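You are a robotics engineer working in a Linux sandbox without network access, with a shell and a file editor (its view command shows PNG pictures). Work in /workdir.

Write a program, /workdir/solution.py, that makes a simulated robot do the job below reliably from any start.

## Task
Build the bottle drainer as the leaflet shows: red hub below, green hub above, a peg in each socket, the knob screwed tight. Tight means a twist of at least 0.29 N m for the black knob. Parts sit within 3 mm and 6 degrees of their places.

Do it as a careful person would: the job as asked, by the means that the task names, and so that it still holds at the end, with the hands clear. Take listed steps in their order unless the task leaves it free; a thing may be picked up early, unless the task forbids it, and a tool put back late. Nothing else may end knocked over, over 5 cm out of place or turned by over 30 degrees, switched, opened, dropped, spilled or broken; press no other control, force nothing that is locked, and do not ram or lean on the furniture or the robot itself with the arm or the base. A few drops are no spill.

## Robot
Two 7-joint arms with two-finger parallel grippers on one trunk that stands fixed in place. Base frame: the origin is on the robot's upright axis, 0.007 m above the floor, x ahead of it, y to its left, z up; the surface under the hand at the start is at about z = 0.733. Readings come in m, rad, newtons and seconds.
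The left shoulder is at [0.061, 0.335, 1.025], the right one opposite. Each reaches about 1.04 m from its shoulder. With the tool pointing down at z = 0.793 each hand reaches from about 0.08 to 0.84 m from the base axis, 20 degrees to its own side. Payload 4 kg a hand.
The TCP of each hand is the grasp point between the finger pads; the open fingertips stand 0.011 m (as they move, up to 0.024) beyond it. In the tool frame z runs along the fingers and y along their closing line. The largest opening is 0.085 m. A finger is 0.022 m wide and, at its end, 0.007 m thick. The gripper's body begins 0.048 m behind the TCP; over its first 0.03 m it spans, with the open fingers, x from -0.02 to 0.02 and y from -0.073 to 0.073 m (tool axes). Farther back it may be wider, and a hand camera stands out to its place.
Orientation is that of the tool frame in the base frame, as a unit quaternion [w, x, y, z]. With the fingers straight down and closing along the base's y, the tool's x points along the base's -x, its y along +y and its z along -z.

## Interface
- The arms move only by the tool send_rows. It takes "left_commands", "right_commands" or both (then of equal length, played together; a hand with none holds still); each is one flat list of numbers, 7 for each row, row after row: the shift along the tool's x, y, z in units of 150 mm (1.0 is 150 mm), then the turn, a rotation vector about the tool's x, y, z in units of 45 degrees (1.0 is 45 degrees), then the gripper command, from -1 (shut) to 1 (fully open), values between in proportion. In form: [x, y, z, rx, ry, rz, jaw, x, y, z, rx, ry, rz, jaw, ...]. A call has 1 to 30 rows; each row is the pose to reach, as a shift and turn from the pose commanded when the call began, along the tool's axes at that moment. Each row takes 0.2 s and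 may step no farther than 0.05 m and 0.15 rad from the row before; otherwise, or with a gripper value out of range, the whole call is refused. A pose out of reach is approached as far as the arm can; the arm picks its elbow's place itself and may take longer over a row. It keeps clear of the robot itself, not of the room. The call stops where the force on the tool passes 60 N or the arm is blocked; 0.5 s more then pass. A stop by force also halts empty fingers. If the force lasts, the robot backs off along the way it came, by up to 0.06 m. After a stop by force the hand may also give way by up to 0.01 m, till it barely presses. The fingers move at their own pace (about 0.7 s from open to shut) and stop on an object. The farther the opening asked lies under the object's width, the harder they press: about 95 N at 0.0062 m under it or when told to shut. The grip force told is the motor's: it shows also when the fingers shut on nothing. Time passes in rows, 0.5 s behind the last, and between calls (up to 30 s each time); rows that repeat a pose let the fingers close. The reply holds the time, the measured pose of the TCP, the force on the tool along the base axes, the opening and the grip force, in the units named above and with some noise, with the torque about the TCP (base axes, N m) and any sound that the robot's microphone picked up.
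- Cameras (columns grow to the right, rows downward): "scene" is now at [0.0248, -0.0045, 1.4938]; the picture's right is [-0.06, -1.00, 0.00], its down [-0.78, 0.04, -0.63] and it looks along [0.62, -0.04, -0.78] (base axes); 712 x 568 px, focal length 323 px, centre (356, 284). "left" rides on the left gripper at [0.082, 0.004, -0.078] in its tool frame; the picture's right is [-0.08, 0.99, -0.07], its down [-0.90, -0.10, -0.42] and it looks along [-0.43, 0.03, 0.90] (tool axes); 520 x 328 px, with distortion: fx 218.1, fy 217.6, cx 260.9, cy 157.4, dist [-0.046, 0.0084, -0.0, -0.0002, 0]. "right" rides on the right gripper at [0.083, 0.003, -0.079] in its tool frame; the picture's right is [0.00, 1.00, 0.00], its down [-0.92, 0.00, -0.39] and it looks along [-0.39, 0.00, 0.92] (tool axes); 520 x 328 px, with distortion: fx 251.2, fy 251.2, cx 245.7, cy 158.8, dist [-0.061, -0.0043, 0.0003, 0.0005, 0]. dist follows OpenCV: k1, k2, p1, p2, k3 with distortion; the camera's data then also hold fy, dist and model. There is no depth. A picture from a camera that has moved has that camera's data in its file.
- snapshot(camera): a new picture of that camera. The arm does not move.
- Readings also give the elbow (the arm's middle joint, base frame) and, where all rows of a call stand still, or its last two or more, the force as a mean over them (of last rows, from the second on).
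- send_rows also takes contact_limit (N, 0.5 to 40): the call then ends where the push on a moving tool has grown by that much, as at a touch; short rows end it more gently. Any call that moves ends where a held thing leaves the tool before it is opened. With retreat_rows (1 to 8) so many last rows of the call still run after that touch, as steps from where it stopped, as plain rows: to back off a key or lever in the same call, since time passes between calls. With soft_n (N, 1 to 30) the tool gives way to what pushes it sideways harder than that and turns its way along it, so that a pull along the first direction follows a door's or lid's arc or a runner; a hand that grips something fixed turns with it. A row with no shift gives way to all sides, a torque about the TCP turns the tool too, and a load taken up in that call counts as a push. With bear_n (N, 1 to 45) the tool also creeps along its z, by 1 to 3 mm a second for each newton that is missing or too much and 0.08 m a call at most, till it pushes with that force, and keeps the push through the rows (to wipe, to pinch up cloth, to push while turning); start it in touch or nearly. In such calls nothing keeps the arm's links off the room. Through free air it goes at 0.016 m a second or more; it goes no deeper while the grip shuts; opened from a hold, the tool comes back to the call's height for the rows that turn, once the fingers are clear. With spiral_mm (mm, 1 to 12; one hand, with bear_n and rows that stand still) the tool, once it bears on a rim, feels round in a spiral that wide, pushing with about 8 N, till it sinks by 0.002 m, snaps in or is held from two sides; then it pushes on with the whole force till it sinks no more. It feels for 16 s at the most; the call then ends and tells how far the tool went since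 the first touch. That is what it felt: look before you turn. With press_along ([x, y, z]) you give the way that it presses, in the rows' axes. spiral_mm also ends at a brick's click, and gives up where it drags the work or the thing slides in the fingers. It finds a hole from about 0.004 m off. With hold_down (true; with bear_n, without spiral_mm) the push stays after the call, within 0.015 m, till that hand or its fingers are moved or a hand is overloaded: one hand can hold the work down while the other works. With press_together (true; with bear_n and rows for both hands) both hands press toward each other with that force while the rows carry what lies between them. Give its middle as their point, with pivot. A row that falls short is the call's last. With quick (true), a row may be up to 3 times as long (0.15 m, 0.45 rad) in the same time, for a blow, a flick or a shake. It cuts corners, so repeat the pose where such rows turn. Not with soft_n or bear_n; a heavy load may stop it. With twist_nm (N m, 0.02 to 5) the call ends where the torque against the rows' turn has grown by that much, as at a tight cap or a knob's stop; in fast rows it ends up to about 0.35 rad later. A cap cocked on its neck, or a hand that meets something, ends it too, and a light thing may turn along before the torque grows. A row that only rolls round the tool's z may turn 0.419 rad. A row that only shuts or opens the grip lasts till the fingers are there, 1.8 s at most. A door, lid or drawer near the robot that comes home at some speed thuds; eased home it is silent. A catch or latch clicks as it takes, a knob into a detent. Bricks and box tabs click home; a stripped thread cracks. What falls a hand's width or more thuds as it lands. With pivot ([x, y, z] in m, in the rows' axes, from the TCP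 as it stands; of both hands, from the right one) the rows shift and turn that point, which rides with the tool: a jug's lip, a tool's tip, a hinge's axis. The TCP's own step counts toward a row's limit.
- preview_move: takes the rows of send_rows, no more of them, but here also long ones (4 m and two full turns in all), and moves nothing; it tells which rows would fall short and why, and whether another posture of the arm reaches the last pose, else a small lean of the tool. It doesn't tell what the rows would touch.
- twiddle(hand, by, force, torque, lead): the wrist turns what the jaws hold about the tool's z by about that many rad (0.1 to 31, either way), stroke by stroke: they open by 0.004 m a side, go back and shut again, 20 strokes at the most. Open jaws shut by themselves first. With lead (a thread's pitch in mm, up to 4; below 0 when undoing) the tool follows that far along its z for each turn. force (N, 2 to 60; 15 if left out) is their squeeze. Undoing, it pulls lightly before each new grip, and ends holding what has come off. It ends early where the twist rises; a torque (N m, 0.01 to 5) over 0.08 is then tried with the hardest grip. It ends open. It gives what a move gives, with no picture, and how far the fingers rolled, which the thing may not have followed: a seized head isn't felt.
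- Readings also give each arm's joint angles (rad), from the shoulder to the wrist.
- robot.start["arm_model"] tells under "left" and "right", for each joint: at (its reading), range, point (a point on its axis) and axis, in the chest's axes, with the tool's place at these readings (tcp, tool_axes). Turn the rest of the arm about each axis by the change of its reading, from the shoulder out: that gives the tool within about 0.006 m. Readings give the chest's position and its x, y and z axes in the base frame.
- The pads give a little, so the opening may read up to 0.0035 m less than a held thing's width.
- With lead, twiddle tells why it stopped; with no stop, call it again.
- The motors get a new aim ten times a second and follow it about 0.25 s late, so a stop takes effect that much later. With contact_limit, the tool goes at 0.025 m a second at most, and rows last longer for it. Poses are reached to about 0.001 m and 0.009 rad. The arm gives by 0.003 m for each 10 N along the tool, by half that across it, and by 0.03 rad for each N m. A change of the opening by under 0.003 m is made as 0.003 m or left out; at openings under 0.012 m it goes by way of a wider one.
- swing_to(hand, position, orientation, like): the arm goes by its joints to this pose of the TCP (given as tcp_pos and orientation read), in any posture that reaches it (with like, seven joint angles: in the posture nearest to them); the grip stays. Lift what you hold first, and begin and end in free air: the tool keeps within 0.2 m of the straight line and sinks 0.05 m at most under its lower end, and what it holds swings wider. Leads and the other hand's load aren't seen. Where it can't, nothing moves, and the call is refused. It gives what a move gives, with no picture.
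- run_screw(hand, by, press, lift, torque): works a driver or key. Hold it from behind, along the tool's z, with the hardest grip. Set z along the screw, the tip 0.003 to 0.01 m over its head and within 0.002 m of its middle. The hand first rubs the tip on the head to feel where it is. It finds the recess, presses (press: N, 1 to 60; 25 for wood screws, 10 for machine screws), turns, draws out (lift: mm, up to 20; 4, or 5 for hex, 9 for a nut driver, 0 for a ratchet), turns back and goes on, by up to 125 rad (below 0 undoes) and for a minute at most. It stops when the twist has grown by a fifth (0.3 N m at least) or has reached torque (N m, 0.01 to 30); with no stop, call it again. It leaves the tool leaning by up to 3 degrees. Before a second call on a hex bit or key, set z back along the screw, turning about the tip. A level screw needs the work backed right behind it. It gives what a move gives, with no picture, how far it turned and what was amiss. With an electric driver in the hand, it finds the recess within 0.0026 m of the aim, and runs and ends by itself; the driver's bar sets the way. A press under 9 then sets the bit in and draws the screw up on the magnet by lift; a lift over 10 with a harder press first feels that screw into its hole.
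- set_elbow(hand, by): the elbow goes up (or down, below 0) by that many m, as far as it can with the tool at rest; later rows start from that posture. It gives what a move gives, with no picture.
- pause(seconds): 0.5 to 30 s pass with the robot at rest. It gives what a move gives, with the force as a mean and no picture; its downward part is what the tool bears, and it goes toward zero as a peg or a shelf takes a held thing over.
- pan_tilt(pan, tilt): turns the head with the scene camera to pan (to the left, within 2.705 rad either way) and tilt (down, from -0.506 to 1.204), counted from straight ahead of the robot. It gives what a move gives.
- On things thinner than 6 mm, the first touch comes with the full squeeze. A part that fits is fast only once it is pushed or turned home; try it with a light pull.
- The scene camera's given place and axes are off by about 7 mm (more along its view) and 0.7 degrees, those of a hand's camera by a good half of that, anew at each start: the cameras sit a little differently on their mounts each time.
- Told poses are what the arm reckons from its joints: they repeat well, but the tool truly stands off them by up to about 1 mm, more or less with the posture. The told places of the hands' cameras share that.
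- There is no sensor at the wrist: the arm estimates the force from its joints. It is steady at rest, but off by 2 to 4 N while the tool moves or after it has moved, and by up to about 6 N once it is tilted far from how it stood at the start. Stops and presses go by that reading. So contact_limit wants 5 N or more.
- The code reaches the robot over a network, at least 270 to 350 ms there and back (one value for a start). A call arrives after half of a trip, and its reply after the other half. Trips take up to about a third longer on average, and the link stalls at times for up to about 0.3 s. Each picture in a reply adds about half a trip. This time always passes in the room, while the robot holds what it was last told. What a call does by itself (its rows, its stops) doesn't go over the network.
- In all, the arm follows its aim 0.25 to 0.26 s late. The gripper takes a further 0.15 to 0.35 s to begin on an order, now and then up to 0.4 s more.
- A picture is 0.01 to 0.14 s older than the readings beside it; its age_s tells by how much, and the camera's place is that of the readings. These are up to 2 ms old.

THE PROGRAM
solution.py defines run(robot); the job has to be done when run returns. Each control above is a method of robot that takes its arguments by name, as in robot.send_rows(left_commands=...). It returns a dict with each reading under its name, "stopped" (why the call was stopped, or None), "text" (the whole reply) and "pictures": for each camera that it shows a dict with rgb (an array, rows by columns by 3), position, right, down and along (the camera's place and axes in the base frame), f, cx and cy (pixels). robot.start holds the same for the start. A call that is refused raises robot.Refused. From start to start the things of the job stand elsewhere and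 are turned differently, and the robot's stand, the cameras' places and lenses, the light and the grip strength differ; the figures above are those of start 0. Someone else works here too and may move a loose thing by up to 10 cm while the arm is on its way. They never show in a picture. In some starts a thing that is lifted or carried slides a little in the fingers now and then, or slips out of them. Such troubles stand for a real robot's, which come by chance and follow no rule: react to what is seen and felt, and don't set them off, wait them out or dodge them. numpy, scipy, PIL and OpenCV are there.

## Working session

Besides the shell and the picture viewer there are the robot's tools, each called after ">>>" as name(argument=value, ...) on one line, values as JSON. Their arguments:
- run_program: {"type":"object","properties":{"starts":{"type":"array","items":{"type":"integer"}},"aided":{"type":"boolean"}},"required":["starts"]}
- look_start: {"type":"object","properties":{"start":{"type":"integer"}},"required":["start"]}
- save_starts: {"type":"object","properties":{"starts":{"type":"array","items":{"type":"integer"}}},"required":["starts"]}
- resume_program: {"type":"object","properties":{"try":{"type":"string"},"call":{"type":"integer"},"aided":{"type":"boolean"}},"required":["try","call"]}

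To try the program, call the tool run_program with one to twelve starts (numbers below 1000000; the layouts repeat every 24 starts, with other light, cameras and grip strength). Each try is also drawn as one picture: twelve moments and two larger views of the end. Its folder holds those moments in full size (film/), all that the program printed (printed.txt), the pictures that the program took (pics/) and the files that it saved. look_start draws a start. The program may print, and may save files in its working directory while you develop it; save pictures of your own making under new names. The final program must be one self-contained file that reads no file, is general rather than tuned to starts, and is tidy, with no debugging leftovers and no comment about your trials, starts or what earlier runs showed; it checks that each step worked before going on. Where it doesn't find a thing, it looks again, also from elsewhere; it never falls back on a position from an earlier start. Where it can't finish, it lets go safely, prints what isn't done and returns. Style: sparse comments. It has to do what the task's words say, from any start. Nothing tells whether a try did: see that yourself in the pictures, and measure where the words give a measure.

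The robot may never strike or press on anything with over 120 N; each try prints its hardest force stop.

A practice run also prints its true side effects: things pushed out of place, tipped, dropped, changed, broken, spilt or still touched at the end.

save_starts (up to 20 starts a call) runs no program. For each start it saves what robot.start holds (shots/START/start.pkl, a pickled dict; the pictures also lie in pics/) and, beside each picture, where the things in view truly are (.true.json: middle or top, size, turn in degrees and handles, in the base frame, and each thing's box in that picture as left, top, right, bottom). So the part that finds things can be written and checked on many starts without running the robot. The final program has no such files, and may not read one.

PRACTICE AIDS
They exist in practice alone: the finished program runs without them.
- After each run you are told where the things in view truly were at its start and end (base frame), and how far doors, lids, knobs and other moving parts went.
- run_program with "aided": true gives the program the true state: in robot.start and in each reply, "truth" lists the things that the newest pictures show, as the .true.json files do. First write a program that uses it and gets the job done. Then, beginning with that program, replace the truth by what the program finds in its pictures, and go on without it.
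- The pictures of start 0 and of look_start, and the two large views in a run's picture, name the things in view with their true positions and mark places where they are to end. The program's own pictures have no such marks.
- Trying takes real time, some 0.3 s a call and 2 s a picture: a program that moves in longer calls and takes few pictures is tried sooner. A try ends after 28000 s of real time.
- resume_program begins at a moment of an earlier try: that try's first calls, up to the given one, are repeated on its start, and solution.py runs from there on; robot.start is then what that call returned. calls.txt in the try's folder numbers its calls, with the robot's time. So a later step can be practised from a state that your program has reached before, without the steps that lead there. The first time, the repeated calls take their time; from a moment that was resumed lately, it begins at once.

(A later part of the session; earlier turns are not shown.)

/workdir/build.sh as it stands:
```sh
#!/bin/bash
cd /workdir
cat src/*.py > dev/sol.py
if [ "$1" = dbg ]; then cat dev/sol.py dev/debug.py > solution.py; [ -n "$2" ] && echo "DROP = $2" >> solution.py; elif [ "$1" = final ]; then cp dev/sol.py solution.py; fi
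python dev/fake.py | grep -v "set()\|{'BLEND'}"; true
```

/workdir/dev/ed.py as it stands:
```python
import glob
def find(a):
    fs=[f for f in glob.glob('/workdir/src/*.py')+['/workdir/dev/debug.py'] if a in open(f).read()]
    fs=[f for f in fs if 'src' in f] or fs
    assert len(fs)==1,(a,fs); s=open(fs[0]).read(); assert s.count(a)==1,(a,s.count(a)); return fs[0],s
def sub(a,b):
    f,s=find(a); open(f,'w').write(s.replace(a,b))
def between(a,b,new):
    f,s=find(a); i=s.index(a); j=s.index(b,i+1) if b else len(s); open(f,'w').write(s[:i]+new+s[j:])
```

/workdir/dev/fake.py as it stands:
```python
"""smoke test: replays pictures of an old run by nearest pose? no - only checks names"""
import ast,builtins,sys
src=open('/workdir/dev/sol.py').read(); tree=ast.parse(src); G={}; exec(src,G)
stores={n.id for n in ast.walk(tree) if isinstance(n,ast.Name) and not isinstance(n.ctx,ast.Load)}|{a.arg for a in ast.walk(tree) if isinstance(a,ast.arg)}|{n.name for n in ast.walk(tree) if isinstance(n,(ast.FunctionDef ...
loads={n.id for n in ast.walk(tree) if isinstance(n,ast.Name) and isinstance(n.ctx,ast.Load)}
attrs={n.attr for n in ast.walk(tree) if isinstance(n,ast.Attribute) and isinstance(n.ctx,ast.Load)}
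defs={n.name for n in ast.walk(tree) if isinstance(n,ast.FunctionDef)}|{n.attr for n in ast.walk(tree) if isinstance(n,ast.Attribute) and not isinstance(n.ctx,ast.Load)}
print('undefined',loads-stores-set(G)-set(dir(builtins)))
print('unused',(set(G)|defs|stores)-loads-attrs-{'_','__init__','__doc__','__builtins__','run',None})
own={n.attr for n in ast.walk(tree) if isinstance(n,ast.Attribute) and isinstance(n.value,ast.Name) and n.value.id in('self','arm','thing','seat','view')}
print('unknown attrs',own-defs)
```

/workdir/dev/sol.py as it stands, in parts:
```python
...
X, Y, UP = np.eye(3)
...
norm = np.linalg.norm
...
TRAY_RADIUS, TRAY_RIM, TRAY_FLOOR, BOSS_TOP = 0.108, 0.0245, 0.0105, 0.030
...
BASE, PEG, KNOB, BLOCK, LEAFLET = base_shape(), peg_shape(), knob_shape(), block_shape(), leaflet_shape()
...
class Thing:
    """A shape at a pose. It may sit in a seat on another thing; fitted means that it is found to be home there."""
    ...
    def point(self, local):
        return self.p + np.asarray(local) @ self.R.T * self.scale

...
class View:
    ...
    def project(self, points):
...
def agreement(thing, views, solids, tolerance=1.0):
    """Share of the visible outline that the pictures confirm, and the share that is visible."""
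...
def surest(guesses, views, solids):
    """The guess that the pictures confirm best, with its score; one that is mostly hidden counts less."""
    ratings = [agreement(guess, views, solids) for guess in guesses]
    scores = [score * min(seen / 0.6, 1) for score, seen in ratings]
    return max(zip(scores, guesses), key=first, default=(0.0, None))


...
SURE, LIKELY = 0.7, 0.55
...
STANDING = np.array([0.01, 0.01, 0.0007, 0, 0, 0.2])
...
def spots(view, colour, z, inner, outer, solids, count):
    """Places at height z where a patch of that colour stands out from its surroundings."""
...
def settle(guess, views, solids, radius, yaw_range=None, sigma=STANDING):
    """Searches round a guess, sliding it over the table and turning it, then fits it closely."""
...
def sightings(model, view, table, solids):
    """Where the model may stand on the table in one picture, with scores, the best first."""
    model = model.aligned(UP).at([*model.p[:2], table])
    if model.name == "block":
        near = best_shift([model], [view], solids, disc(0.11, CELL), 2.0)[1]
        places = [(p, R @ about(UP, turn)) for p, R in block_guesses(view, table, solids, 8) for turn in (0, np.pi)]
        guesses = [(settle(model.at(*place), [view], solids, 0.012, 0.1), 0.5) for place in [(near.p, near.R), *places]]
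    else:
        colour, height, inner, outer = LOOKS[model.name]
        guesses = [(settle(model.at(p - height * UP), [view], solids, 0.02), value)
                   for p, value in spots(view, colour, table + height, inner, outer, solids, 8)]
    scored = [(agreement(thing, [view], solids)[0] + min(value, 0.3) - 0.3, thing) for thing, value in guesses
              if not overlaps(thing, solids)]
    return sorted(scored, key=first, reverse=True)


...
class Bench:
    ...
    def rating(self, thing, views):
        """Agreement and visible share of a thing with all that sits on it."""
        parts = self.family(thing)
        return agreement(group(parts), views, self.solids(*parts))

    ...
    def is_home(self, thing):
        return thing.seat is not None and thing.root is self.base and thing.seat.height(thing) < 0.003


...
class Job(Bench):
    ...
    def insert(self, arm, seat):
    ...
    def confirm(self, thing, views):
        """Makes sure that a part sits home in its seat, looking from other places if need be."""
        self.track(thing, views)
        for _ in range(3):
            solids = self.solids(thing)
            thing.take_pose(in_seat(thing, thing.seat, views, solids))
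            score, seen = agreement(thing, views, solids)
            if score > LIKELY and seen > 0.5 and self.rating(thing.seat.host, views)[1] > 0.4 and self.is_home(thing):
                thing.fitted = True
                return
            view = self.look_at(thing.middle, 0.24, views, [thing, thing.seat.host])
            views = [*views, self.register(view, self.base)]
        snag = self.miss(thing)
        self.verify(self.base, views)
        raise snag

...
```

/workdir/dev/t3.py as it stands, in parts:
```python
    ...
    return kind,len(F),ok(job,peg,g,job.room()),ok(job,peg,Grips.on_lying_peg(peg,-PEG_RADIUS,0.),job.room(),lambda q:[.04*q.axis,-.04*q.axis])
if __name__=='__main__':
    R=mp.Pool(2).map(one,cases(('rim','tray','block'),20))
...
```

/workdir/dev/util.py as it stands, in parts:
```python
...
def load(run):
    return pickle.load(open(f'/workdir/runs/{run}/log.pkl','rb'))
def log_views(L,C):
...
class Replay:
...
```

```bash
cd /workdir && python - <<'E'
import sys; sys.path.insert(0,'dev')
from ed import *
sub('''[view], solids, 0.02), value)''','''[view], solids, max(0.02, inner / 2)), value)''')
sub('''            score, seen = agreement(thing, views, solids)
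            if score > LIKELY and seen > 0.5 and self.rating(thing.seat.host, views)[1] > 0.4 and self.is_home(thing):
''','''            ratings = [agreement(thing, some, solids) for some in (views, views[-1:])]
            shown = any(score > LIKELY and seen > 0.5 for score, seen in ratings)
            if shown and self.rating(thing.seat.host, views)[1] > 0.4 and self.is_home(thing):
''')
E
./build.sh; cd dev; timeout 570 python k7.py
```

```text
3 33.9s [0.72, 0.71, 0.71] [ 0.5  0.4 -0.2] [0.69, 0.65, 0.76, 0.75, 0.76, 0.77, 0.55, 0.68, 0.72, 0.74, 0.78, 0.77] 0.0013439890294446295
5 34.7s [0.72, 0.72, 0.7, 0.71, 0.71] [ 0.7  0.3 -0. ] [0.76, 0.6, 0.81, 0.68, 0.78, 0.77, 0.64, 0.72, 0.76, 0.76, 0.79, 0.74] 0.0014282357632994813
4 36.7s [0.71, 0.72, 0.69, 0.6] [0.7 0.2 0. ] [0.7, 0.56, 0.81, 0.72, 0.74, 0.69, 0.59, 0.68, 0.78, 0.78, 0.61, 0.66] 0.0012721365040109802
scene ag (np.float32(0.6481107), 1.0) [(0.67, array([ 1.,  1., -1.])), (0.09, array([259., 815.,  -0.])), (0.03, array([463., 175.,  -0.]))] [(array([-30.,  -7.,  20.]), 0.67), (array([-362.,  -91.,   20.]), 0.16), (array([-366.,  221.,   20.]), 0.15)]
2 (array([ 1.7874,  1.1621, -1.2292]), np.float64(8.537736462515939e-07), np.float64(-6.556101272945548))
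```

```bash
cd /workdir && ./build.sh dbg; awk 'length>120' src/*.py; df -h /workdir | tail -1
```

```text
/dev/vda        252G   13G   69G  16% /
```

>>> run_program(starts=[170,175,176,177,178,179,180,181,184,185,186,187], aided=true)

```text
start 170: the program ran to its end; ended at 1168 s after 591 calls; force stops 0; side effects: none; picture: runs/030_start170/film.png
truly, at the start (base frame, m): drainer base middle [0.587, -0.029, 0.83], turned 71.0 degrees; white peg middle [0.551, 0.216, 0.797], turned 86.0 degrees; white peg middle [0.598, 0.219, 0.797], turned 110.0 degrees; white peg middle [0.645, 0.222, 0.797], turned 163.0 degrees; white peg middle [0.554, 0.171, 0.797], turned -139.0 degrees; white peg middle [0.601, 0.174, 0.797], turned -144.0 degrees; white peg middle [0.648, 0.177, 0.797], turned 113.0 degrees; red hub middle [0.368, -0.067, 0.771], turned 15.0 degrees; white peg middle [0.523, -0.202, 0.797], turned -154.0 degrees; white peg middle [0.569, -0.208, 0.797], turned 167.0 degrees; white peg middle [0.616, -0.213, 0.797], turned -6.0 degrees; white peg middle [0.517, -0.247, 0.797], turned 72.0 degrees; white peg middle [0.564, -0.252, 0.797], turned 40.0 degrees; white peg middle [0.611, -0.258, 0.797], turned -147.0 degrees; green hub middle [0.396, 0.241, 0.771], turned 79.0 degrees; black knob middle [0.545, -0.328, 0.747], turned 55.0 degrees
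truly, at the end (base frame, m): drainer base middle [0.557, 0.032, 0.83], turned 69.0 degrees; white peg middle [0.622, 0.042, 0.818], turned 107.0 degrees; white peg middle [0.532, -0.029, 0.818], turned 4.0 degrees; white peg middle [0.581, 0.094, 0.818], turned 26.0 degrees; white peg middle [0.598, -0.019, 0.818], turned -168.0 degrees; white peg middle [0.491, 0.023, 0.818], turned -129.0 degrees; white peg middle [0.516, 0.085, 0.818], turned -133.0 degrees; red hub middle [0.557, 0.033, 0.799], turned 8.0 degrees; white peg middle [0.617, 0.004, 0.898], turned -123.0 degrees; white peg middle [0.551, 0.098, 0.898], turned -167.0 degrees; white peg middle [0.502, -0.006, 0.898], turned 20.0 degrees; white peg middle [0.611, 0.07, 0.898], turned 99.0 degrees; white peg middle [0.497, 0.06, 0.898], turned 73.0 degrees; white peg middle [0.562, -0.034, 0.898], turned -127.0 degrees; green hub middle [0.557, 0.032, 0.879], turned 65.0 degrees; black knob middle [0.557, 0.032, 0.935], turned -31.0 degrees
The drainer is built and the knob is tight.
MOVED drainer base [0.587, -0.029, 0.83] [0.556, 0.031, 0.83 | SNAG the base isn't where it should be | BALKED knob base [0. 0.] h 2.6
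calls 592 real 1434 cpu 101

start 175: the program ran to its end; ended at 974 s after 485 calls; force stops 0; side effects: none; picture: runs/030_start175/film.png
truly, at the start (base frame, m): drainer base middle [0.462, -0.152, 0.853], turned -171.0 degrees; white peg middle [0.61, 0.069, 0.818], turned 43.0 degrees; white peg middle [0.659, 0.056, 0.818], turned 73.0 degrees; white peg middle [0.707, 0.043, 0.818], turned -74.0 degrees; white peg middle [0.598, 0.022, 0.818], turned 80.0 degrees; white peg middle [0.646, 0.009, 0.818], turned -41.0 degrees; white peg middle [0.695, -0.004, 0.818], turned -19.0 degrees; red hub middle [0.431, 0.088, 0.79], turned -66.0 degrees; white peg middle [0.503, -0.387, 0.818], turned -101.0 degrees; white peg middle [0.55, -0.368, 0.818], turned -82.0 degrees; white peg middle [0.596, -0.348, 0.818], turned 142.0 degrees; white peg middle [0.522, -0.431, 0.818], turned 119.0 degrees; white peg middle [0.568, -0.412, 0.818], turned -91.0 degrees; white peg middle [0.615, -0.393, 0.818], turned -2.0 degrees; green hub middle [0.354, -0.403, 0.79], turned -127.0 degrees; black knob middle [0.512, -0.548, 0.764], turned -176.0 degrees
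truly, at the end (base frame, m): drainer base middle [0.462, -0.152, 0.853], turned -171.0 degrees; white peg middle [0.491, -0.087, 0.84], turned 51.0 degrees; white peg middle [0.515, -0.105, 0.925], turned 84.0 degrees; white peg middle [0.395, -0.129, 0.925], turned -177.0 degrees; white peg middle [0.503, -0.209, 0.84], turned 49.0 degrees; white peg middle [0.476, -0.221, 0.925], turned -64.0 degrees; white peg middle [0.448, -0.082, 0.925], turned 19.0 degrees; red hub middle [0.462, -0.152, 0.82], turned -54.0 degrees; white peg middle [0.391, -0.159, 0.84], turned 48.0 degrees; white peg middle [0.529, -0.174, 0.925], turned -62.0 degrees; white peg middle [0.409, -0.198, 0.925], turned 163.0 degrees; white peg middle [0.532, -0.145, 0.84], turned 104.0 degrees; white peg middle [0.421, -0.094, 0.84], turned -56.0 degrees; white peg middle [0.433, -0.216, 0.84], turned -33.0 degrees; green hub middle [0.462, -0.151, 0.905], turned -109.0 degrees; black knob middle [0.462, -0.152, 0.965], turned 28.0 degrees
truly, parts that move: green mailer front wall turns from 90 (shut) to 0 (open) degrees: 0 at the start, 0 to 0 on the way, 0 at the end
The drainer is built and the knob is tight.

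calls 486 real 1136 cpu 64

start 176: the program ran to its end; ended at 941 s after 486 calls; force stops 0; side effects: none; picture: runs/030_start176/film.png
truly, at the start (base frame, m): drainer base middle [0.598, -0.155, 0.853], turned -91.0 degrees; white peg middle [0.601, 0.098, 0.819], turned -126.0 degrees; white peg middle [0.645, 0.077, 0.819], turned -148.0 degrees; white peg middle [0.689, 0.055, 0.819], turned 86.0 degrees; white peg middle [0.58, 0.056, 0.819], turned -24.0 degrees; white peg middle [0.624, 0.034, 0.819], turned -10.0 degrees; white peg middle [0.668, 0.013, 0.819], turned -24.0 degrees; red hub middle [0.378, -0.327, 0.791], turned -149.0 degrees; white peg middle [0.497, -0.352, 0.819], turned -94.0 degrees; white peg middle [0.544, -0.366, 0.819], turned 162.0 degrees; white peg middle [0.591, -0.38, 0.819], turned -129.0 degrees; white peg middle [0.484, -0.397, 0.819], turned 110.0 degrees; white peg middle [0.531, -0.411, 0.819], turned -63.0 degrees; white peg middle [0.578, -0.425, 0.819], turned 3.0 degrees; green hub middle [0.393, -0.154, 0.791], turned -177.0 degrees; black knob middle [0.486, -0.488, 0.766], turned 52.0 degrees
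truly, at the end (base frame, m): drainer base middle [0.598, -0.155, 0.853], turned -91.0 degrees; white peg middle [0.658, -0.191, 0.84], turned -74.0 degrees; white peg middle [0.6, -0.086, 0.84], turned -106.0 degrees; white peg middle [0.634, -0.096, 0.924], turned 123.0 degrees; white peg middle [0.659, -0.122, 0.84], turned -70.0 degrees; white peg middle [0.538, -0.188, 0.84], turned -53.0 degrees; white peg middle [0.529, -0.154, 0.924], turned -82.0 degrees; red hub middle [0.598, -0.155, 0.821], turned -91.0 degrees; white peg middle [0.668, -0.156, 0.924], turned -65.0 degrees; white peg middle [0.564, -0.095, 0.924], turned -153.0 degrees; white peg middle [0.539, -0.119, 0.84], turned -95.0 degrees; white peg middle [0.632, -0.215, 0.924], turned 87.0 degrees; white peg middle [0.563, -0.215, 0.924], turned -41.0 degrees; white peg middle [0.597, -0.224, 0.841], turned 14.0 degrees; green hub middle [0.598, -0.155, 0.904], turned 149.0 degrees; black knob middle [0.598, -0.155, 0.962], turned 10.0 degrees
The drainer is built and the knob is tight.
MOVED black knob [0.486, -0.488, 0.766] [0.421, -0.466, 0.76 | SNAG the knob isn't where it should be
calls 487 real 1051 cpu 68

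start 177: the program ran to its end; ended at 1069 s after 536 calls; force stops 0; side effects: none; picture: runs/030_start177/film.png
truly, at the start (base frame, m): drainer base middle [0.47, -0.026, 0.847], turned -160.0 degrees; white peg middle [0.555, 0.192, 0.813], turned 93.0 degrees; white peg middle [0.597, 0.215, 0.813], turned 3.0 degrees; white peg middle [0.64, 0.238, 0.813], turned 136.0 degrees; white peg middle [0.576, 0.152, 0.813], turned -118.0 degrees; white peg middle [0.619, 0.174, 0.813], turned 44.0 degrees; white peg middle [0.662, 0.197, 0.813], turned 42.0 degrees; red hub middle [0.362, -0.274, 0.786], turned -40.0 degrees; white peg middle [0.5, -0.315, 0.813], turned 78.0 degrees; white peg middle [0.546, -0.302, 0.813], turned 107.0 degrees; white peg middle [0.593, -0.29, 0.813], turned 105.0 degrees; white peg middle [0.512, -0.36, 0.813], turned 41.0 degrees; white peg middle [0.559, -0.347, 0.813], turned 90.0 degrees; white peg middle [0.605, -0.334, 0.813], turned -102.0 degrees; green hub middle [0.387, 0.225, 0.786], turned -26.0 degrees; black knob middle [0.64, -0.428, 0.762], turned 169.0 degrees
truly, at the end (base frame, m): drainer base middle [0.47, -0.026, 0.847], turned -158.0 degrees; white peg middle [0.496, -0.089, 0.917], turned 48.0 degrees; white peg middle [0.48, 0.041, 0.835], turned 0.0 degrees; white peg middle [0.534, -0.001, 0.835], turned 159.0 degrees; white peg middle [0.538, -0.035, 0.917], turned -145.0 degrees; white peg middle [0.417, 0.016, 0.835], turned -54.0 degrees; white peg middle [0.407, -0.051, 0.835], turned -21.0 degrees; red hub middle [0.47, -0.026, 0.815], turned -158.0 degrees; white peg middle [0.523, -0.068, 0.835], turned 108.0 degrees; white peg middle [0.512, 0.028, 0.917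], turned 151.0 degrees; white peg middle [0.444, 0.037, 0.917], turned 128.0 degrees; white peg middle [0.46, -0.094, 0.835], turned 66.0 degrees; white peg middle [0.403, -0.017, 0.917], turned 119.0 degrees; white peg middle [0.428, -0.08, 0.917], turned -85.0 degrees; green hub middle [0.47, -0.026, 0.897], turned -38.0 degrees; black knob middle [0.47, -0.026, 0.955], turned -141.0 degrees
truly, parts that move: green mailer right front ear turns from 90 (shut) to 0 (open) degrees: -0 at the start, -0 to -0 on the way, -0 at the end; green mailer front wall turns from 90 (shut) to 0 (open) degrees: 0 at the start, 0 to 0 on the way, 0 at the end
The drainer is built and the knob is tight.
BALKED knob base [0. 0.] h 3.2
calls 537 real 1261 cpu 62

start 178: the program ran to its end; ended at 1185 s after 606 calls; force stops 0; side effects: none; picture: runs/030_start178/film.png
truly, at the start (base frame, m): drainer base middle [0.66, 0.093, 0.845], turned -19.0 degrees; white peg middle [0.613, 0.301, 0.811], turned -142.0 degrees; white peg middle [0.656, 0.325, 0.811], turned -78.0 degrees; white peg middle [0.698, 0.349, 0.811], turned -112.0 degrees; white peg middle [0.637, 0.26, 0.811], turned 19.0 degrees; white peg middle [0.679, 0.284, 0.811], turned -23.0 degrees; white peg middle [0.721, 0.309, 0.811], turned 53.0 degrees; red hub middle [0.535, -0.278, 0.783], turned 11.0 degrees; white peg middle [0.6, -0.147, 0.811], turned 38.0 degrees; white peg middle [0.645, -0.128, 0.811], turned -145.0 degrees; white peg middle [0.691, -0.109, 0.811], turned -82.0 degrees; white peg middle [0.619, -0.19, 0.811], turned 40.0 degrees; white peg middle [0.664, -0.171, 0.811], turned 41.0 degrees; white peg middle [0.709, -0.152, 0.811], turned 27.0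 degrees; green hub middle [0.476, 0.117, 0.783], turned 160.0 degrees; black knob middle [0.847, -0.209, 0.759], turned 14.0 degrees
truly, at the end (base frame, m): drainer base middle [0.662, 0.091, 0.845], turned -16.0 degrees; white peg middle [0.646, 0.158, 0.832], turned -140.0 degrees; white peg middle [0.643, 0.024, 0.915], turned -91.0 degrees; white peg middle [0.682, 0.157, 0.915], turned -121.0 degrees; white peg middle [0.613, 0.042, 0.832], turned 2.0 degrees; white peg middle [0.615, 0.141, 0.915], turned -4.0 degrees; white peg middle [0.596, 0.074, 0.915], turned -1.0 degrees; red hub middle [0.663, 0.091, 0.813], turned 104.0 degrees; white peg middle [0.729, 0.072, 0.832], turned 82.0 degrees; white peg middle [0.679, 0.023, 0.832], turned -174.0 degrees; white peg middle [0.596, 0.109, 0.833], turned -73.0 degrees; white peg middle [0.712, 0.139, 0.832], turned 59.0 degrees; white peg middle [0.73, 0.107, 0.915], turned 56.0 degrees; white peg middle [0.711, 0.041, 0.915], turned 70.0 degrees; green hub middle [0.663, 0.091, 0.896], turned 164.0 degrees; black knob middle [0.662, 0.091, 0.954], turned 21.0 degrees
truly, parts that move: green mailer right front ear turns from 90 (shut) to 0 (open) degrees: -0 at the start, -0 to -0 on the way, -0 at the end; green mailer front wall turns from 90 (shut) to 0 (open) degrees: 0 at the start, 0 to 0 on the way, 0 at the end
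The drainer is built and the knob is tight.
BALKED knob base [0. 0.] h 2.3
calls 607 real 1432 cpu 88

start 179: the program ran to its end; ended at 982 s after 501 calls; force stops 0; side effects: none; picture: runs/030_start179/film.png
truly, at the start (base frame, m): drainer base middle [0.666, -0.011, 0.847], turned 0.0 degrees; white peg middle [0.599, 0.222, 0.814], turned -58.0 degrees; white peg middle [0.64, 0.199, 0.814], turned 180.0 degrees; white peg middle [0.68, 0.176, 0.814], turned -78.0 degrees; white peg middle [0.577, 0.184, 0.814], turned -77.0 degrees; white peg middle [0.617, 0.16, 0.814], turned -164.0 degrees; white peg middle [0.657, 0.137, 0.814], turned -52.0 degrees; red hub middle [0.487, -0.135, 0.788], turned -56.0 degrees; white peg middle [0.637, -0.181, 0.814], turned 61.0 degrees; white peg middle [0.683, -0.185, 0.814], turned 13.0 degrees; white peg middle [0.729, -0.189, 0.814], turned -71.0 degrees; white peg middle [0.633, -0.225, 0.814], turned 162.0 degrees; white peg middle [0.679, -0.229, 0.814], turned -49.0 degrees; white peg middle [0.725, -0.233, 0.814], turned -61.0 degrees; green hub middle [0.475, 0.264, 0.788], turned 110.0 degrees; black knob middle [0.808, -0.222, 0.765], turned 69.0 degrees
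truly, at the end (base frame, m): drainer base middle [0.674, -0.013, 0.847], turned 2.0 degrees; white peg middle [0.64, 0.043, 0.835], turned 23.0 degrees; white peg middle [0.619, -0.047, 0.913], turned -85.0 degrees; white peg middle [0.705, 0.045, 0.835], turned -76.0 degrees; white peg middle [0.643, -0.07, 0.835], turned 178.0 degrees; white peg middle [0.673, 0.053, 0.913], turned -7.0 degrees; red hub middle [0.674, -0.012, 0.816], turned 2.0 degrees; white peg middle [0.709, -0.068, 0.835], turned 79.0 degrees; white peg middle [0.732, -0.044, 0.913], turned 53.0 degrees; white peg middle [0.617, 0.018, 0.913], turned -14.0 degrees; white peg middle [0.609, -0.014, 0.835], turned 100.0 degrees; white peg middle [0.73, 0.021, 0.913], turned -32.0 degrees; white peg middle [0.676, -0.078, 0.913], turned -46.0 degrees; green hub middle [0.674, -0.013, 0.895], turned 61.0 degrees; black knob middle [0.674, -0.013, 0.95], turned 50.0 degrees; green mailer right front ear middle [0.418, 0.717, 0.751], turned to -0.0 degrees (shut 90.0, open 0.0)
truly, parts that move: green mailer right front ear turns from 90 (shut) to 0 (open) degrees: -0 at the start, -0 to -0 on the way, -0 at the end; green mailer front wall turns from 90 (shut) to 0 (open) degrees: 0 at the start, 0 to 0 on the way, 0 at the end
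The drainer is built and the knob is tight.
MOVED drainer base [0.669, -0.013, 0.847] [0.673, -0.013, 0.
calls 502 real 1130 cpu 67

start 180: the program ran to its end; ended at 1091 s after 558 calls; force stops 0; side effects: none; picture: runs/030_start180/film.png
truly, at the start (base frame, m): drainer base middle [0.66, 0.304, 0.85], turned -70.0 degrees; white peg middle [0.621, 0.486, 0.816], turned 114.0 degrees; white peg middle [0.668, 0.493, 0.816], turned 32.0 degrees; white peg middle [0.716, 0.499, 0.816], turned 87.0 degrees; white peg middle [0.626, 0.441, 0.816], turned 138.0 degrees; white peg middle [0.674, 0.447, 0.816], turned -167.0 degrees; white peg middle [0.722, 0.453, 0.816], turned 9.0 degrees; red hub middle [0.475, 0.44, 0.789], turned -174.0 degrees; white peg middle [0.668, 0.073, 0.816], turned -163.0 degrees; white peg middle [0.708, 0.046, 0.816], turned -85.0 degrees; white peg middle [0.748, 0.02, 0.816], turned -93.0 degrees; white peg middle [0.642, 0.034, 0.816], turned -37.0 degrees; white peg middle [0.683, 0.008, 0.816], turned 57.0 degrees; white peg middle [0.723, -0.019, 0.816], turned -135.0 degrees; green hub middle [0.48, 0.045, 0.789], turned 164.0 degrees; black knob middle [0.435, 0.168, 0.765], turned -25.0 degrees
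truly, at the end (base frame, m): drainer base middle [0.601, 0.291, 0.85], turned -69.0 degrees; white peg middle [0.626, 0.228, 0.837], turned 96.0 degrees; white peg middle [0.559, 0.239, 0.837], turned 73.0 degrees; white peg middle [0.665, 0.314, 0.919], turned 103.0 degrees; white peg middle [0.535, 0.302, 0.837], turned -107.0 degrees; white peg middle [0.578, 0.354, 0.838], turned -138.0 degrees; white peg middle [0.653, 0.247, 0.919], turned 2.0 degrees; red hub middle [0.602, 0.291, 0.818], turned -9.0 degrees; white peg middle [0.645, 0.344, 0.837], turned -114.0 degrees; white peg middle [0.55, 0.335, 0.919], turned -56.0 degrees; white peg middle [0.589, 0.224, 0.919], turned -143.0 degrees; white peg middle [0.669, 0.28, 0.837], turned -73.0 degrees; white peg middle [0.613, 0.358, 0.919], turned 92.0 degrees; white peg middle [0.538, 0.268, 0.919], turned -62.0 degrees; green hub middle [0.601, 0.291, 0.9], turned -130.0 degrees; black knob middle [0.601, 0.291, 0.957], turned -92.0 degrees
truly, parts that move: green mailer right inner wall turns from 90 (shut) to 0 (open) degrees: 0 at the start, 0 to 0 on the way, 0 at the end; green mailer right wall top turns from 90 (shut) to 0 (open) degrees: 0 at the start, 0 to 0 on the way, 0 at the end; green mailer right front ear turns from 90 (shut) to 0 (open) degrees: -0 at the start, -0 to -0 on the way, -0 at the end
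The drainer is built and the knob is tight.
MOVED drainer base [0.66, 0.304, 0.85] [0.6, 0.291, 0.85] -7 | SNAG the base was moved while the robot looked at it | MEASURED d [-2.  -0.2  2.2] r [ 0.1 -1.5 -0.1] | peg err [-0 | MEASURED d [-1.9  0.2  0.7] r [-0.1 -1.1  0. ] | peg err [0.
calls 559 real 1272 cpu 72

start 181: the program ran to its end; ended at 1210 s after 620 calls; force stops 0; side effects: none; picture: runs/030_start181/film.png
truly, at the start (base frame, m): drainer base middle [0.583, 0.094, 0.848], turned -84.0 degrees; white peg middle [0.637, 0.247, 0.814], turned -118.0 degrees; white peg middle [0.669, 0.283, 0.814], turned -73.0 degrees; white peg middle [0.702, 0.319, 0.814], turned -113.0 degrees; white peg middle [0.671, 0.216, 0.814], turned 8.0 degrees; white peg middle [0.704, 0.252, 0.814], turned 4.0 degrees; white peg middle [0.736, 0.288, 0.814], turned 6.0 degrees; red hub middle [0.484, 0.341, 0.787], turned 6.0 degrees; white peg middle [0.564, -0.195, 0.814], turned -77.0 degrees; white peg middle [0.602, -0.165, 0.814], turned 161.0 degrees; white peg middle [0.64, -0.136, 0.814], turned 18.0 degrees; white peg middle [0.592, -0.231, 0.814], turned -17.0 degrees; white peg middle [0.63, -0.202, 0.814], turned 21.0 degrees; white peg middle [0.668, -0.172, 0.814], turned 127.0 degrees; green hub middle [0.433, -0.163, 0.787], turned 141.0 degrees; black knob middle [0.603, -0.304, 0.762], turned 177.0 degrees
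truly, at the end (base frame, m): drainer base middle [0.582, 0.094, 0.848], turned -83.0 degrees; white peg middle [0.574, 0.162, 0.835], turned -98.0 degrees; white peg middle [0.515, 0.086, 0.917], turned -110.0 degrees; white peg middle [0.555, 0.031, 0.917], turned -129.0 degrees; white peg middle [0.529, 0.053, 0.835], turned -32.0 degrees; white peg middle [0.542, 0.148, 0.917], turned 142.0 degrees; white peg middle [0.61, 0.156, 0.917], turned -22.0 degrees; red hub middle [0.583, 0.094, 0.816], turned -83.0 degrees; white peg middle [0.637, 0.135, 0.835], turned -61.0 degrees; white peg middle [0.65, 0.101, 0.917], turned 144.0 degrees; white peg middle [0.623, 0.039, 0.917], turned 28.0 degrees; white peg middle [0.646, 0.068, 0.835], turned -38.0 degrees; white peg middle [0.52, 0.12, 0.835], turned 76.0 degrees; white peg middle [0.591, 0.026, 0.835], turned 82.0 degrees; green hub middle [0.582, 0.094, 0.898], turned 156.0 degrees; black knob middle [0.582, 0.094, 0.955], turned -130.0 degrees
truly, parts that move: green mailer right front ear turns from 90 (shut) to 0 (open) degrees: -0 at the start, -0 to -0 on the way, -0 at the end; green mailer front wall turns from 90 (shut) to 0 (open) degrees: 0 at the start, 0 to 0 on the way, 0 at the end; green mailer right inner wall turns from 90 (shut) to 0 (open) degrees: 0 at the start, 0 to 0 on the way, 0 at the end; green mailer right wall top turns from 90 (shut) to 0 (open) degrees: 0 at the start, 0 to 0 on the way, 0 at the end
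The drainer is built and the knob is tight.
SNAG the green hub isn't where it should be | BALKED peg green hub [0. 0.] h 27.5 | MEASURED d [-4.9  0.5  0.9] r [-0.  -2.4 -0.2] | peg err [-0
calls 621 real 1417 cpu 76

start 184: the program ran to its end; ended at 1097 s after 545 calls; force stops 0; side effects: none; picture: runs/030_start184/film.png
truly, at the start (base frame, m): drainer base middle [0.523, 0.172, 0.829], turned 119.0 degrees; white peg middle [0.485, 0.42, 0.797], turned 51.0 degrees; white peg middle [0.531, 0.421, 0.797], turned 62.0 degrees; white peg middle [0.577, 0.422, 0.797], turned 161.0 degrees; white peg middle [0.485, 0.376, 0.797], turned 163.0 degrees; white peg middle [0.532, 0.376, 0.797], turned 171.0 degrees; white peg middle [0.578, 0.377, 0.797], turned -70.0 degrees; red hub middle [0.43, -0.134, 0.771], turned 164.0 degrees; white peg middle [0.529, 0.004, 0.797], turned -69.0 degrees; white peg middle [0.576, 0.005, 0.797], turned -23.0 degrees; white peg middle [0.622, 0.006, 0.797], turned -56.0 degrees; white peg middle [0.53, -0.04, 0.797], turned -107.0 degrees; white peg middle [0.577, -0.039, 0.797], turned -14.0 degrees; white peg middle [0.623, -0.038, 0.797], turned -51.0 degrees; green hub middle [0.323, 0.457, 0.771], turned 117.0 degrees; black knob middle [0.563, -0.106, 0.747], turned -31.0 degrees
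truly, at the end (base frame, m): drainer base middle [0.523, 0.172, 0.829], turned 119.0 degrees; white peg middle [0.557, 0.229, 0.817], turned 16.0 degrees; white peg middle [0.579, 0.139, 0.896], turned 164.0 degrees; white peg middle [0.489, 0.117, 0.817], turned 117.0 degrees; white peg middle [0.588, 0.171, 0.817], turned 97.0 degrees; white peg middle [0.58, 0.204, 0.896], turned 167.0 degrees; white peg middle [0.491, 0.23, 0.817], turned -56.0 degrees; red hub middle [0.523, 0.173, 0.799], turned -121.0 degrees; white peg middle [0.457, 0.174, 0.817], turned -65.0 degrees; white peg middle [0.467, 0.206, 0.896], turned -16.0 degrees; white peg middle [0.524, 0.238, 0.896], turned -9.0 degrees; white peg middle [0.554, 0.115, 0.817], turned -143.0 degrees; white peg middle [0.466, 0.141, 0.896], turned 71.0 degrees; white peg middle [0.522, 0.107, 0.896], turned -48.0 degrees; green hub middle [0.523, 0.172, 0.878], turned 59.0 degrees; black knob middle [0.523, 0.172, 0.933], turned -166.0 degrees
truly, parts that move: green mailer right inner wall turns from 90 (shut) to 0 (open) degrees: 0 at the start, 0 to 0 on the way, 0 at the end; green mailer right wall top turns from 90 (shut) to 0 (open) degrees: 0 at the start, 0 to 0 on the way, 0 at the end
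The drainer is built and the knob is tight.
SNAG the base was moved while the robot looked at it | BALKED knob base [0. 0.] h 3.1
calls 546 real 1243 cpu 95

start 185: the program ran to its end; ended at 1055 s after 515 calls; force stops 0; side effects: none; picture: runs/030_start185/film.png
truly, at the start (base frame, m): drainer base middle [0.622, 0.108, 0.842], turned -149.0 degrees; white peg middle [0.483, 0.368, 0.808], turned -62.0 degrees; white peg middle [0.53, 0.379, 0.808], turned -160.0 degrees; white peg middle [0.577, 0.39, 0.808], turned 92.0 degrees; white peg middle [0.493, 0.324, 0.808], turned 129.0 degrees; white peg middle [0.54, 0.334, 0.808], turned 126.0 degrees; white peg middle [0.587, 0.345, 0.808], turned -30.0 degrees; red hub middle [0.455, -0.111, 0.781], turned -92.0 degrees; white peg middle [0.672, -0.027, 0.808], turned -29.0 degrees; white peg middle [0.72, -0.033, 0.808], turned 167.0 degrees; white peg middle [0.767, -0.039, 0.808], turned -80.0 degrees; white peg middle [0.667, -0.073, 0.808], turned 165.0 degrees; white peg middle [0.714, -0.079, 0.808], turned 62.0 degrees; white peg middle [0.762, -0.084, 0.808], turned 131.0 degrees; green hub middle [0.425, 0.041, 0.781], turned -49.0 degrees; black knob middle [0.596, -0.211, 0.757], turned -165.0 degrees
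truly, at the end (base frame, m): drainer base middle [0.622, 0.107, 0.842], turned -148.0 degrees; white peg middle [0.679, 0.144, 0.829], turned -49.0 degrees; white peg middle [0.69, 0.109, 0.91], turned -114.0 degrees; white peg middle [0.619, 0.174, 0.829], turned 78.0 degrees; white peg middle [0.682, 0.076, 0.829], turned 39.0 degrees; white peg middle [0.657, 0.049, 0.91], turned 57.0 degrees; white peg middle [0.565, 0.07, 0.829], turned -53.0 degrees; red hub middle [0.622, 0.107, 0.81], turned -27.0 degrees; white peg middle [0.562, 0.138, 0.829], turned -42.0 degrees; white peg middle [0.554, 0.105, 0.91], turned -115.0 degrees; white peg middle [0.59, 0.047, 0.91], turned -161.0 degrees; white peg middle [0.625, 0.039, 0.829], turned 157.0 degrees; white peg middle [0.654, 0.166, 0.91], turned 77.0 degrees; white peg middle [0.586, 0.165, 0.91], turned 106.0 degrees; green hub middle [0.622, 0.107, 0.891], turned -28.0 degrees; black knob middle [0.622, 0.107, 0.948], turned -126.0 degrees
truly, parts that move: green mailer right inner wall turns from 90 (shut) to 0 (open) degrees: 0 at the start, 0 to 0 on the way, 0 at the end; green mailer right outer wall turns from 90 (shut) to 0 (open) degrees: 0 at the start, 0 to 0 on the way, 0 at the end
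The drainer is built and the knob is tight.
MOVED green hub [0.425, 0.041, 0.781] [0.435, 0.108, 0.781]  | SNAG the green hub isn't where it should be
calls 516 real 1181 cpu 73

start 186: the program ran to its end; ended at 985 s after 503 calls; force stops 0; side effects: none; picture: runs/030_start186/film.png
truly, at the start (base frame, m): drainer base middle [0.594, 0.02, 0.845], turned -151.0 degrees; white peg middle [0.545, 0.27, 0.809], turned -158.0 degrees; white peg middle [0.593, 0.285, 0.809], turned 3.0 degrees; white peg middle [0.642, 0.3, 0.809], turned -104.0 degrees; white peg middle [0.559, 0.224, 0.809], turned -169.0 degrees; white peg middle [0.607, 0.238, 0.809], turned -37.0 degrees; white peg middle [0.656, 0.253, 0.809], turned 165.0 degrees; red hub middle [0.338, 0.145, 0.781], turned 131.0 degrees; white peg middle [0.54, -0.145, 0.809], turned -115.0 degrees; white peg middle [0.589, -0.158, 0.809], turned 114.0 degrees; white peg middle [0.638, -0.172, 0.809], turned 56.0 degrees; white peg middle [0.527, -0.192, 0.809], turned -125.0 degrees; white peg middle [0.576, -0.205, 0.809], turned -93.0 degrees; white peg middle [0.625, -0.219, 0.809], turned -35.0 degrees; green hub middle [0.438, -0.277, 0.781], turned 20.0 degrees; black knob middle [0.375, -0.061, 0.755], turned -79.0 degrees
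truly, at the end (base frame, m): drainer base middle [0.593, 0.019, 0.845], turned -150.0 degrees; white peg middle [0.522, 0.021, 0.918], turned -171.0 degrees; white peg middle [0.631, 0.08, 0.918], turned -5.0 degrees; white peg middle [0.656, 0.054, 0.832], turned -52.0 degrees; white peg middle [0.559, 0.082, 0.918], turned -177.0 degrees; white peg middle [0.531, -0.016, 0.832], turned -69.0 degrees; white peg middle [0.594, 0.091, 0.832], turned 105.0 degrees; red hub middle [0.594, 0.019, 0.811], turned 30.0 degrees; white peg middle [0.656, -0.017, 0.832], turned -46.0 degrees; white peg middle [0.532, 0.055, 0.832], turned 134.0 degrees; white peg middle [0.556, -0.042, 0.918], turned -6.0 degrees; white peg middle [0.593, -0.053, 0.832], turned -155.0 degrees; white peg middle [0.665, 0.017, 0.918], turned -100.0 degrees; white peg middle [0.628, -0.044, 0.918], turned 21.0 degrees; green hub middle [0.594, 0.019, 0.898], turned 149.0 degrees; black knob middle [0.593, 0.019, 0.958], turned -61.0 degrees
truly, parts that move: green mailer right front ear turns from 90 (shut) to 0 (open) degrees: -0 at the start, -0 to -0 on the way, -0 at the end; green mailer right outer wall turns from 90 (shut) to 0 (open) degrees: 0 at the start, 0 to 0 on the way, 0 at the end; green mailer right wall top turns from 90 (shut) to 0 (open) degrees: 0 at the start, 0 to 0 on the way, 0 at the end; green mailer right inner wall turns from 90 (shut) to 0 (open) degrees: 0 at the start, 0 to 0 on the way, 0 at the end
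The drainer is built and the knob is tight.

calls 504 real 1172 cpu 64

start 187: the program ran to its end; ended at 938 s after 474 calls; force stops 0; side effects: none; picture: runs/030_start187/film.png
truly, at the start (base frame, m): drainer base middle [0.558, 0.168, 0.84], turned -150.0 degrees; white peg middle [0.559, 0.434, 0.806], turned -153.0 degrees; white peg middle [0.605, 0.448, 0.806], turned 70.0 degrees; white peg middle [0.651, 0.461, 0.806], turned 6.0 degrees; white peg middle [0.572, 0.39, 0.806], turned -91.0 degrees; white peg middle [0.618, 0.403, 0.806], turned 124.0 degrees; white peg middle [0.664, 0.417, 0.806], turned -14.0 degrees; red hub middle [0.396, 0.484, 0.78], turned -111.0 degrees; white peg middle [0.6, 0.015, 0.806], turned -77.0 degrees; white peg middle [0.646, 0.005, 0.806], turned -115.0 degrees; white peg middle [0.693, -0.006, 0.806], turned -110.0 degrees; white peg middle [0.589, -0.029, 0.806], turned 142.0 degrees; white peg middle [0.636, -0.04, 0.806], turned 152.0 degrees; white peg middle [0.683, -0.051, 0.806], turned -93.0 degrees; green hub middle [0.495, -0.053, 0.78], turned -2.0 degrees; black knob middle [0.908, 0.034, 0.755], turned 150.0 degrees
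truly, at the end (base frame, m): drainer base middle [0.558, 0.167, 0.84], turned -149.0 degrees; white peg middle [0.56, 0.1, 0.827], turned -171.0 degrees; white peg middle [0.593, 0.109, 0.909], turned 105.0 degrees; white peg middle [0.592, 0.226, 0.909], turned -4.0 degrees; white peg middle [0.557, 0.235, 0.827], turned -74.0 degrees; white peg middle [0.491, 0.167, 0.909], turned 98.0 degrees; white peg middle [0.525, 0.108, 0.909], turned -56.0 degrees; red hub middle [0.558, 0.167, 0.808], turned -149.0 degrees; white peg middle [0.618, 0.135, 0.827], turned -44.0 degrees; white peg middle [0.501, 0.132, 0.827], turned -67.0 degrees; white peg middle [0.626, 0.167, 0.909], turned -64.0 degrees; white peg middle [0.616, 0.202, 0.828], turned 153.0 degrees; white peg middle [0.499, 0.2, 0.827], turned 166.0 degrees; white peg middle [0.525, 0.226, 0.909], turned -75.0 degrees; green hub middle [0.559, 0.167, 0.89], turned 30.0 degrees; black knob middle [0.558, 0.167, 0.947], turned -140.0 degrees
The drainer is built and the knob is tight.

calls 475 real 1026 cpu 64
```

```bash
cd /workdir; n=$(grep -n "GRASP green" runs/030_start181/debug.txt | head -1 | cut -d: -f1); tail -n +$n runs/030_start181/debug.txt | grep -v "^  #" | cut -c1-140 | head -16; echo; grep -n -B6 -A6 "BALKED peg" runs/030_start181/debug.txt | grep -v "#" | cut -c1-150; echo; grep -E "MOVED|TURNED|STUD" runs/030_start179/debug.txt | cut -c1-100 | tail -22 | tr '\n' ';'; cd dev; cat > k8.py <<'E'
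from util import *
L=load('030_start184'); job=Job(Replay(L))
for i,(n,kw,r) in enumerate(L[:80]):
    if n=='snapshot' and kw['camera']=='scene':
        last=[r for n,_,r in L[:i] if isinstance(r,dict) and 'left_tcp_pos' in r][-1]
        scene=View(job.link.cameras['scene'],r['pictures']['scene'],last)
        p,_=spots(scene, "red", job.table + 0.02, 0.09, 0.135, [], 3)[0]
        guess = Thing("base", BASE, p - 0.02 * UP, np.eye(3), 0.97)
        base = settle(guess, [scene], [], 0.02, 0, STANDING * [1, 1, 10, 1, 1, 1])
        print(i,p,base.p,scene.project(base.point(TRAY_RIM*UP)),agreement(base,[scene],[]),[(x['centre'],x['size']) for x in r['truth'] if 'base' in x['name']])
E
python k8.py
```

```text
GRASP green hub left
TRACK green hub True ag 0.89 vis 1.00 d [-0.2  0.7  0.1] r [-0.   0.  -0.1] | green hub err [-0.7  1.  -0.9] tilt 0.0/0 dyaw -0.1
TRACK green hub True ag 0.85 vis 1.91 d [-0.1 -0.3  0.4] r [-0.   0.   0.1] | green hub err [-0.8  0.7 -0.6] tilt 0.0/0 dyaw -0.1
HOLD  phi 1 ag 0.64 vis 0.68 d [ 1.1  0.  -0.4] r [-0.1  0.7  0. ] | green hub err [ 0.  -0.5 -0.3] tilt 0.8/0 dyaw -0.1
SNAG the green hub has slipped from the fingers
SNAG the green hub isn't where it should be
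SEARCH green hub 0.71 green hub err [-0.4 -0.7 -1.4] tilt 0.0/0 dyaw -0.5
FIND green hub 1 0.71 green hub err [-0.4 -0.7 -1.4] tilt 0.0/0 dyaw -0.5
SEARCH green hub 0.78 green hub err [-0.4 -0.6 -1.3] tilt 0.0/0 dyaw -0.5
FIND green hub 3 0.78 green hub err [-0.4 -0.6 -1.3] tilt 0.0/0 dyaw -0.5
LOCATED None False green hub err [-0.4 -0.6 -1.3] tilt 0.0/0 dyaw -0.5
TRACK base True ag 0.78 vis 0.86 d [-0.4  0.2  0. ] r [-0.  0.  0.] | base err [-0.1  1.  -1.3] tilt 0.0/0 dyaw 2.3
GRASP green hub left
TRACK green hub True ag 0.88 vis 1.00 d [-0.2 -0.2  0.1] r [-0.  -0.   0.1] | green hub err [-0.6 -0.8 -1.1] tilt 0.0/0 dyaw -0.4
TRACK green hub True ag 0.87 vis 1.92 d [ 0.1 -0.2  0.4] r [-0.  -0.  -0.1] | green hub err [-0.6 -1.  -0.7] tilt 0.0/0 dyaw -0.5
HOLD  phi 0 ag 0.78 vis 0.68 d [ 0.6  0.  -0.5] r [-0.   0.3 -0.1] | green hub err [-0.4 -1.1  0.8] tilt 0.5/0 dyaw -0.5

467-HOLD  phi 10 ag 0.75 vis 0.67 d [ 0.1  0.  -0. ] r [-0.  0.  0.] | peg err [-0.2  0.1  0.6] tilt 40.3/40
468-TRACK base True ag 0.77 vis 0.81 d [ 0.3  0.4 -0. ] r [-0.   0.   0.3] | green hub err [-0.9  0.  -0.9] tilt 0.4/0 dyaw -0.1
473:BALKED peg green hub [0. 0.] h 27.5
476-HOLD SLID phi 10 ag 0.61 vis 0.67 d [0.4 0.3 0.8] r [-0.1 -0.1  0. ] | peg err [-0.  -1.7  1. ] tilt 40.4/38

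MOVED drainer base [0.669, -0.013, 0.847] [0.673, -0.013, 0.847] 0.0 1.0;STUD d [ 0.2  0.  -0.4] r [0. 0. 0.] h -1.6 base err [ 0.2  0.1 -1. ] tilt 0.0/0 dyaw 2.0;TURNED 0.79 False h -1.7;TURNED 2.36 False h -0.7;TURNED 2.36 False h -0.7;TURNED 2.36 False h -0.2;TURNED 2.36 False h -1.5;TURNED 2.36 False h -2.5;TURNED 2.36 False h -2.5;TURNED 2.36 False h -2.5;TURNED 2.36 False h -3.6;TURNED 2.36 False h -3.9;TURNED 2.36 False h -4.3;TURNED 2.36 False h -4.9;TURNED 1.62 False h -5.1;TURNED 1.62 False h -5.8;TURNED 1.55 True h -6.7;TURNED 0.13 True h -5.7;6 [0.52  0.152 0.76 ] [0.5006 0.1616 0.7429] [373.6908 286.1737] (np.float32(0.6785186), 1.0) [([0.523, 0.172, 0.829], [0.201, 0.196, 0.196])]
35 [0.52  0.156 0.76 ] [0.5121 0.1669 0.7323] [373.0735 284.6276] (np.float32(0.5881621), 1.0) [([0.523, 0.172, 0.829], [0.201, 0.196, 0.196])]
36 [0.5   0.152 0.76 ] [0.5005 0.1617 0.7428] [373.6243 286.195 ] (np.float32(0.6333598), 1.0) [([0.523, 0.172, 0.829], [0.201, 0.196, 0.196])]
65 [0.504 0.152 0.76 ] [0.5012 0.1617 0.7426] [373.7276 286.0581] (np.float32(0.67395145), 1.0) [([0.523, 0.172, 0.829], [0.201, 0.196, 0.196])]
66 [0.512 0.156 0.76 ] [0.5003 0.1612 0.7433] [373.7762 286.2132] (np.float32(0.70173556), 1.0) [([0.523, 0.172, 0.829], [0.201, 0.196, 0.196])]
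```

```bash
cd /workdir/dev; cat > k9.py <<'E'
from util import *
import glob
from multiprocessing import Pool
def one(d):
    L=pickle.load(open(d+'/log.pkl','rb')); job=Job(Replay(L)); out=[[],[]]
    for i,(n,kw,r) in enumerate(L[:45]):
        if n=='snapshot' and kw['camera']=='scene' and len(out[0])<2:
            last=[r for n,_,r in L[:i] if isinstance(r,dict) and 'left_tcp_pos' in r][-1]
            scene=View(job.link.cameras['scene'],r['pictures']['scene'],last)
            p,_=spots(scene, "red", job.table + 0.02, 0.09, 0.135, [], 3)[0]
            T=[x for x in r['truth'] if 'base' in x['name']][0]
            for k,(rad_,scales) in enumerate([(0.02,(0.97,)),(0.045,(0.93,0.97,1.01))]):
                s,b=surest([settle(Thing("base", BASE, p - 0.02 * UP, np.eye(3), sc), [scene], [], rad_, 0, STANDING * [1, 1, 10, 1, 1, 1]) for sc in scales],[scene],[])
                out[k].append((s,scene.project(b.point(TRAY_RIM*UP)),norm(b.p[:2]-T['centre'][:2]),T['centre']))
    if norm(np.subtract(out[0][0][3],out[0][1][3]))>.003: return None
    return [[min(o[0][0],o[1][0]),norm(o[0][1]-o[1][1]),1e3*max(o[0][2],o[1][2])] for o in out]
if __name__=='__main__':
    R=np.array([r for r in Pool(4).map(one,sorted(glob.glob('/workdir/runs/02[45789]_*')+glob.glob('/workdir/runs/030_*'))) if r])
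    print(len(R))
    for k in (0,1): print(np.percentile(R[:,k],[0,5,50,95,100],axis=0).T)
E
OMP_NUM_THREADS=1 timeout 570 python k9.py
```

```text
52
[[ 0.5133  0.5882  0.7485  0.8163  0.8543]
 [ 0.0089  0.0145  0.03    0.6712  1.6648]
 [ 2.7931  4.223  14.4696 30.6341 32.6726]]
[[ 0.6978  0.7227  0.7645  0.8193  0.8543]
 [ 0.0064  0.0106  0.0294  0.1315  0.2462]
 [ 2.5992  3.1857 11.4358 27.1953 32.6726]]
```

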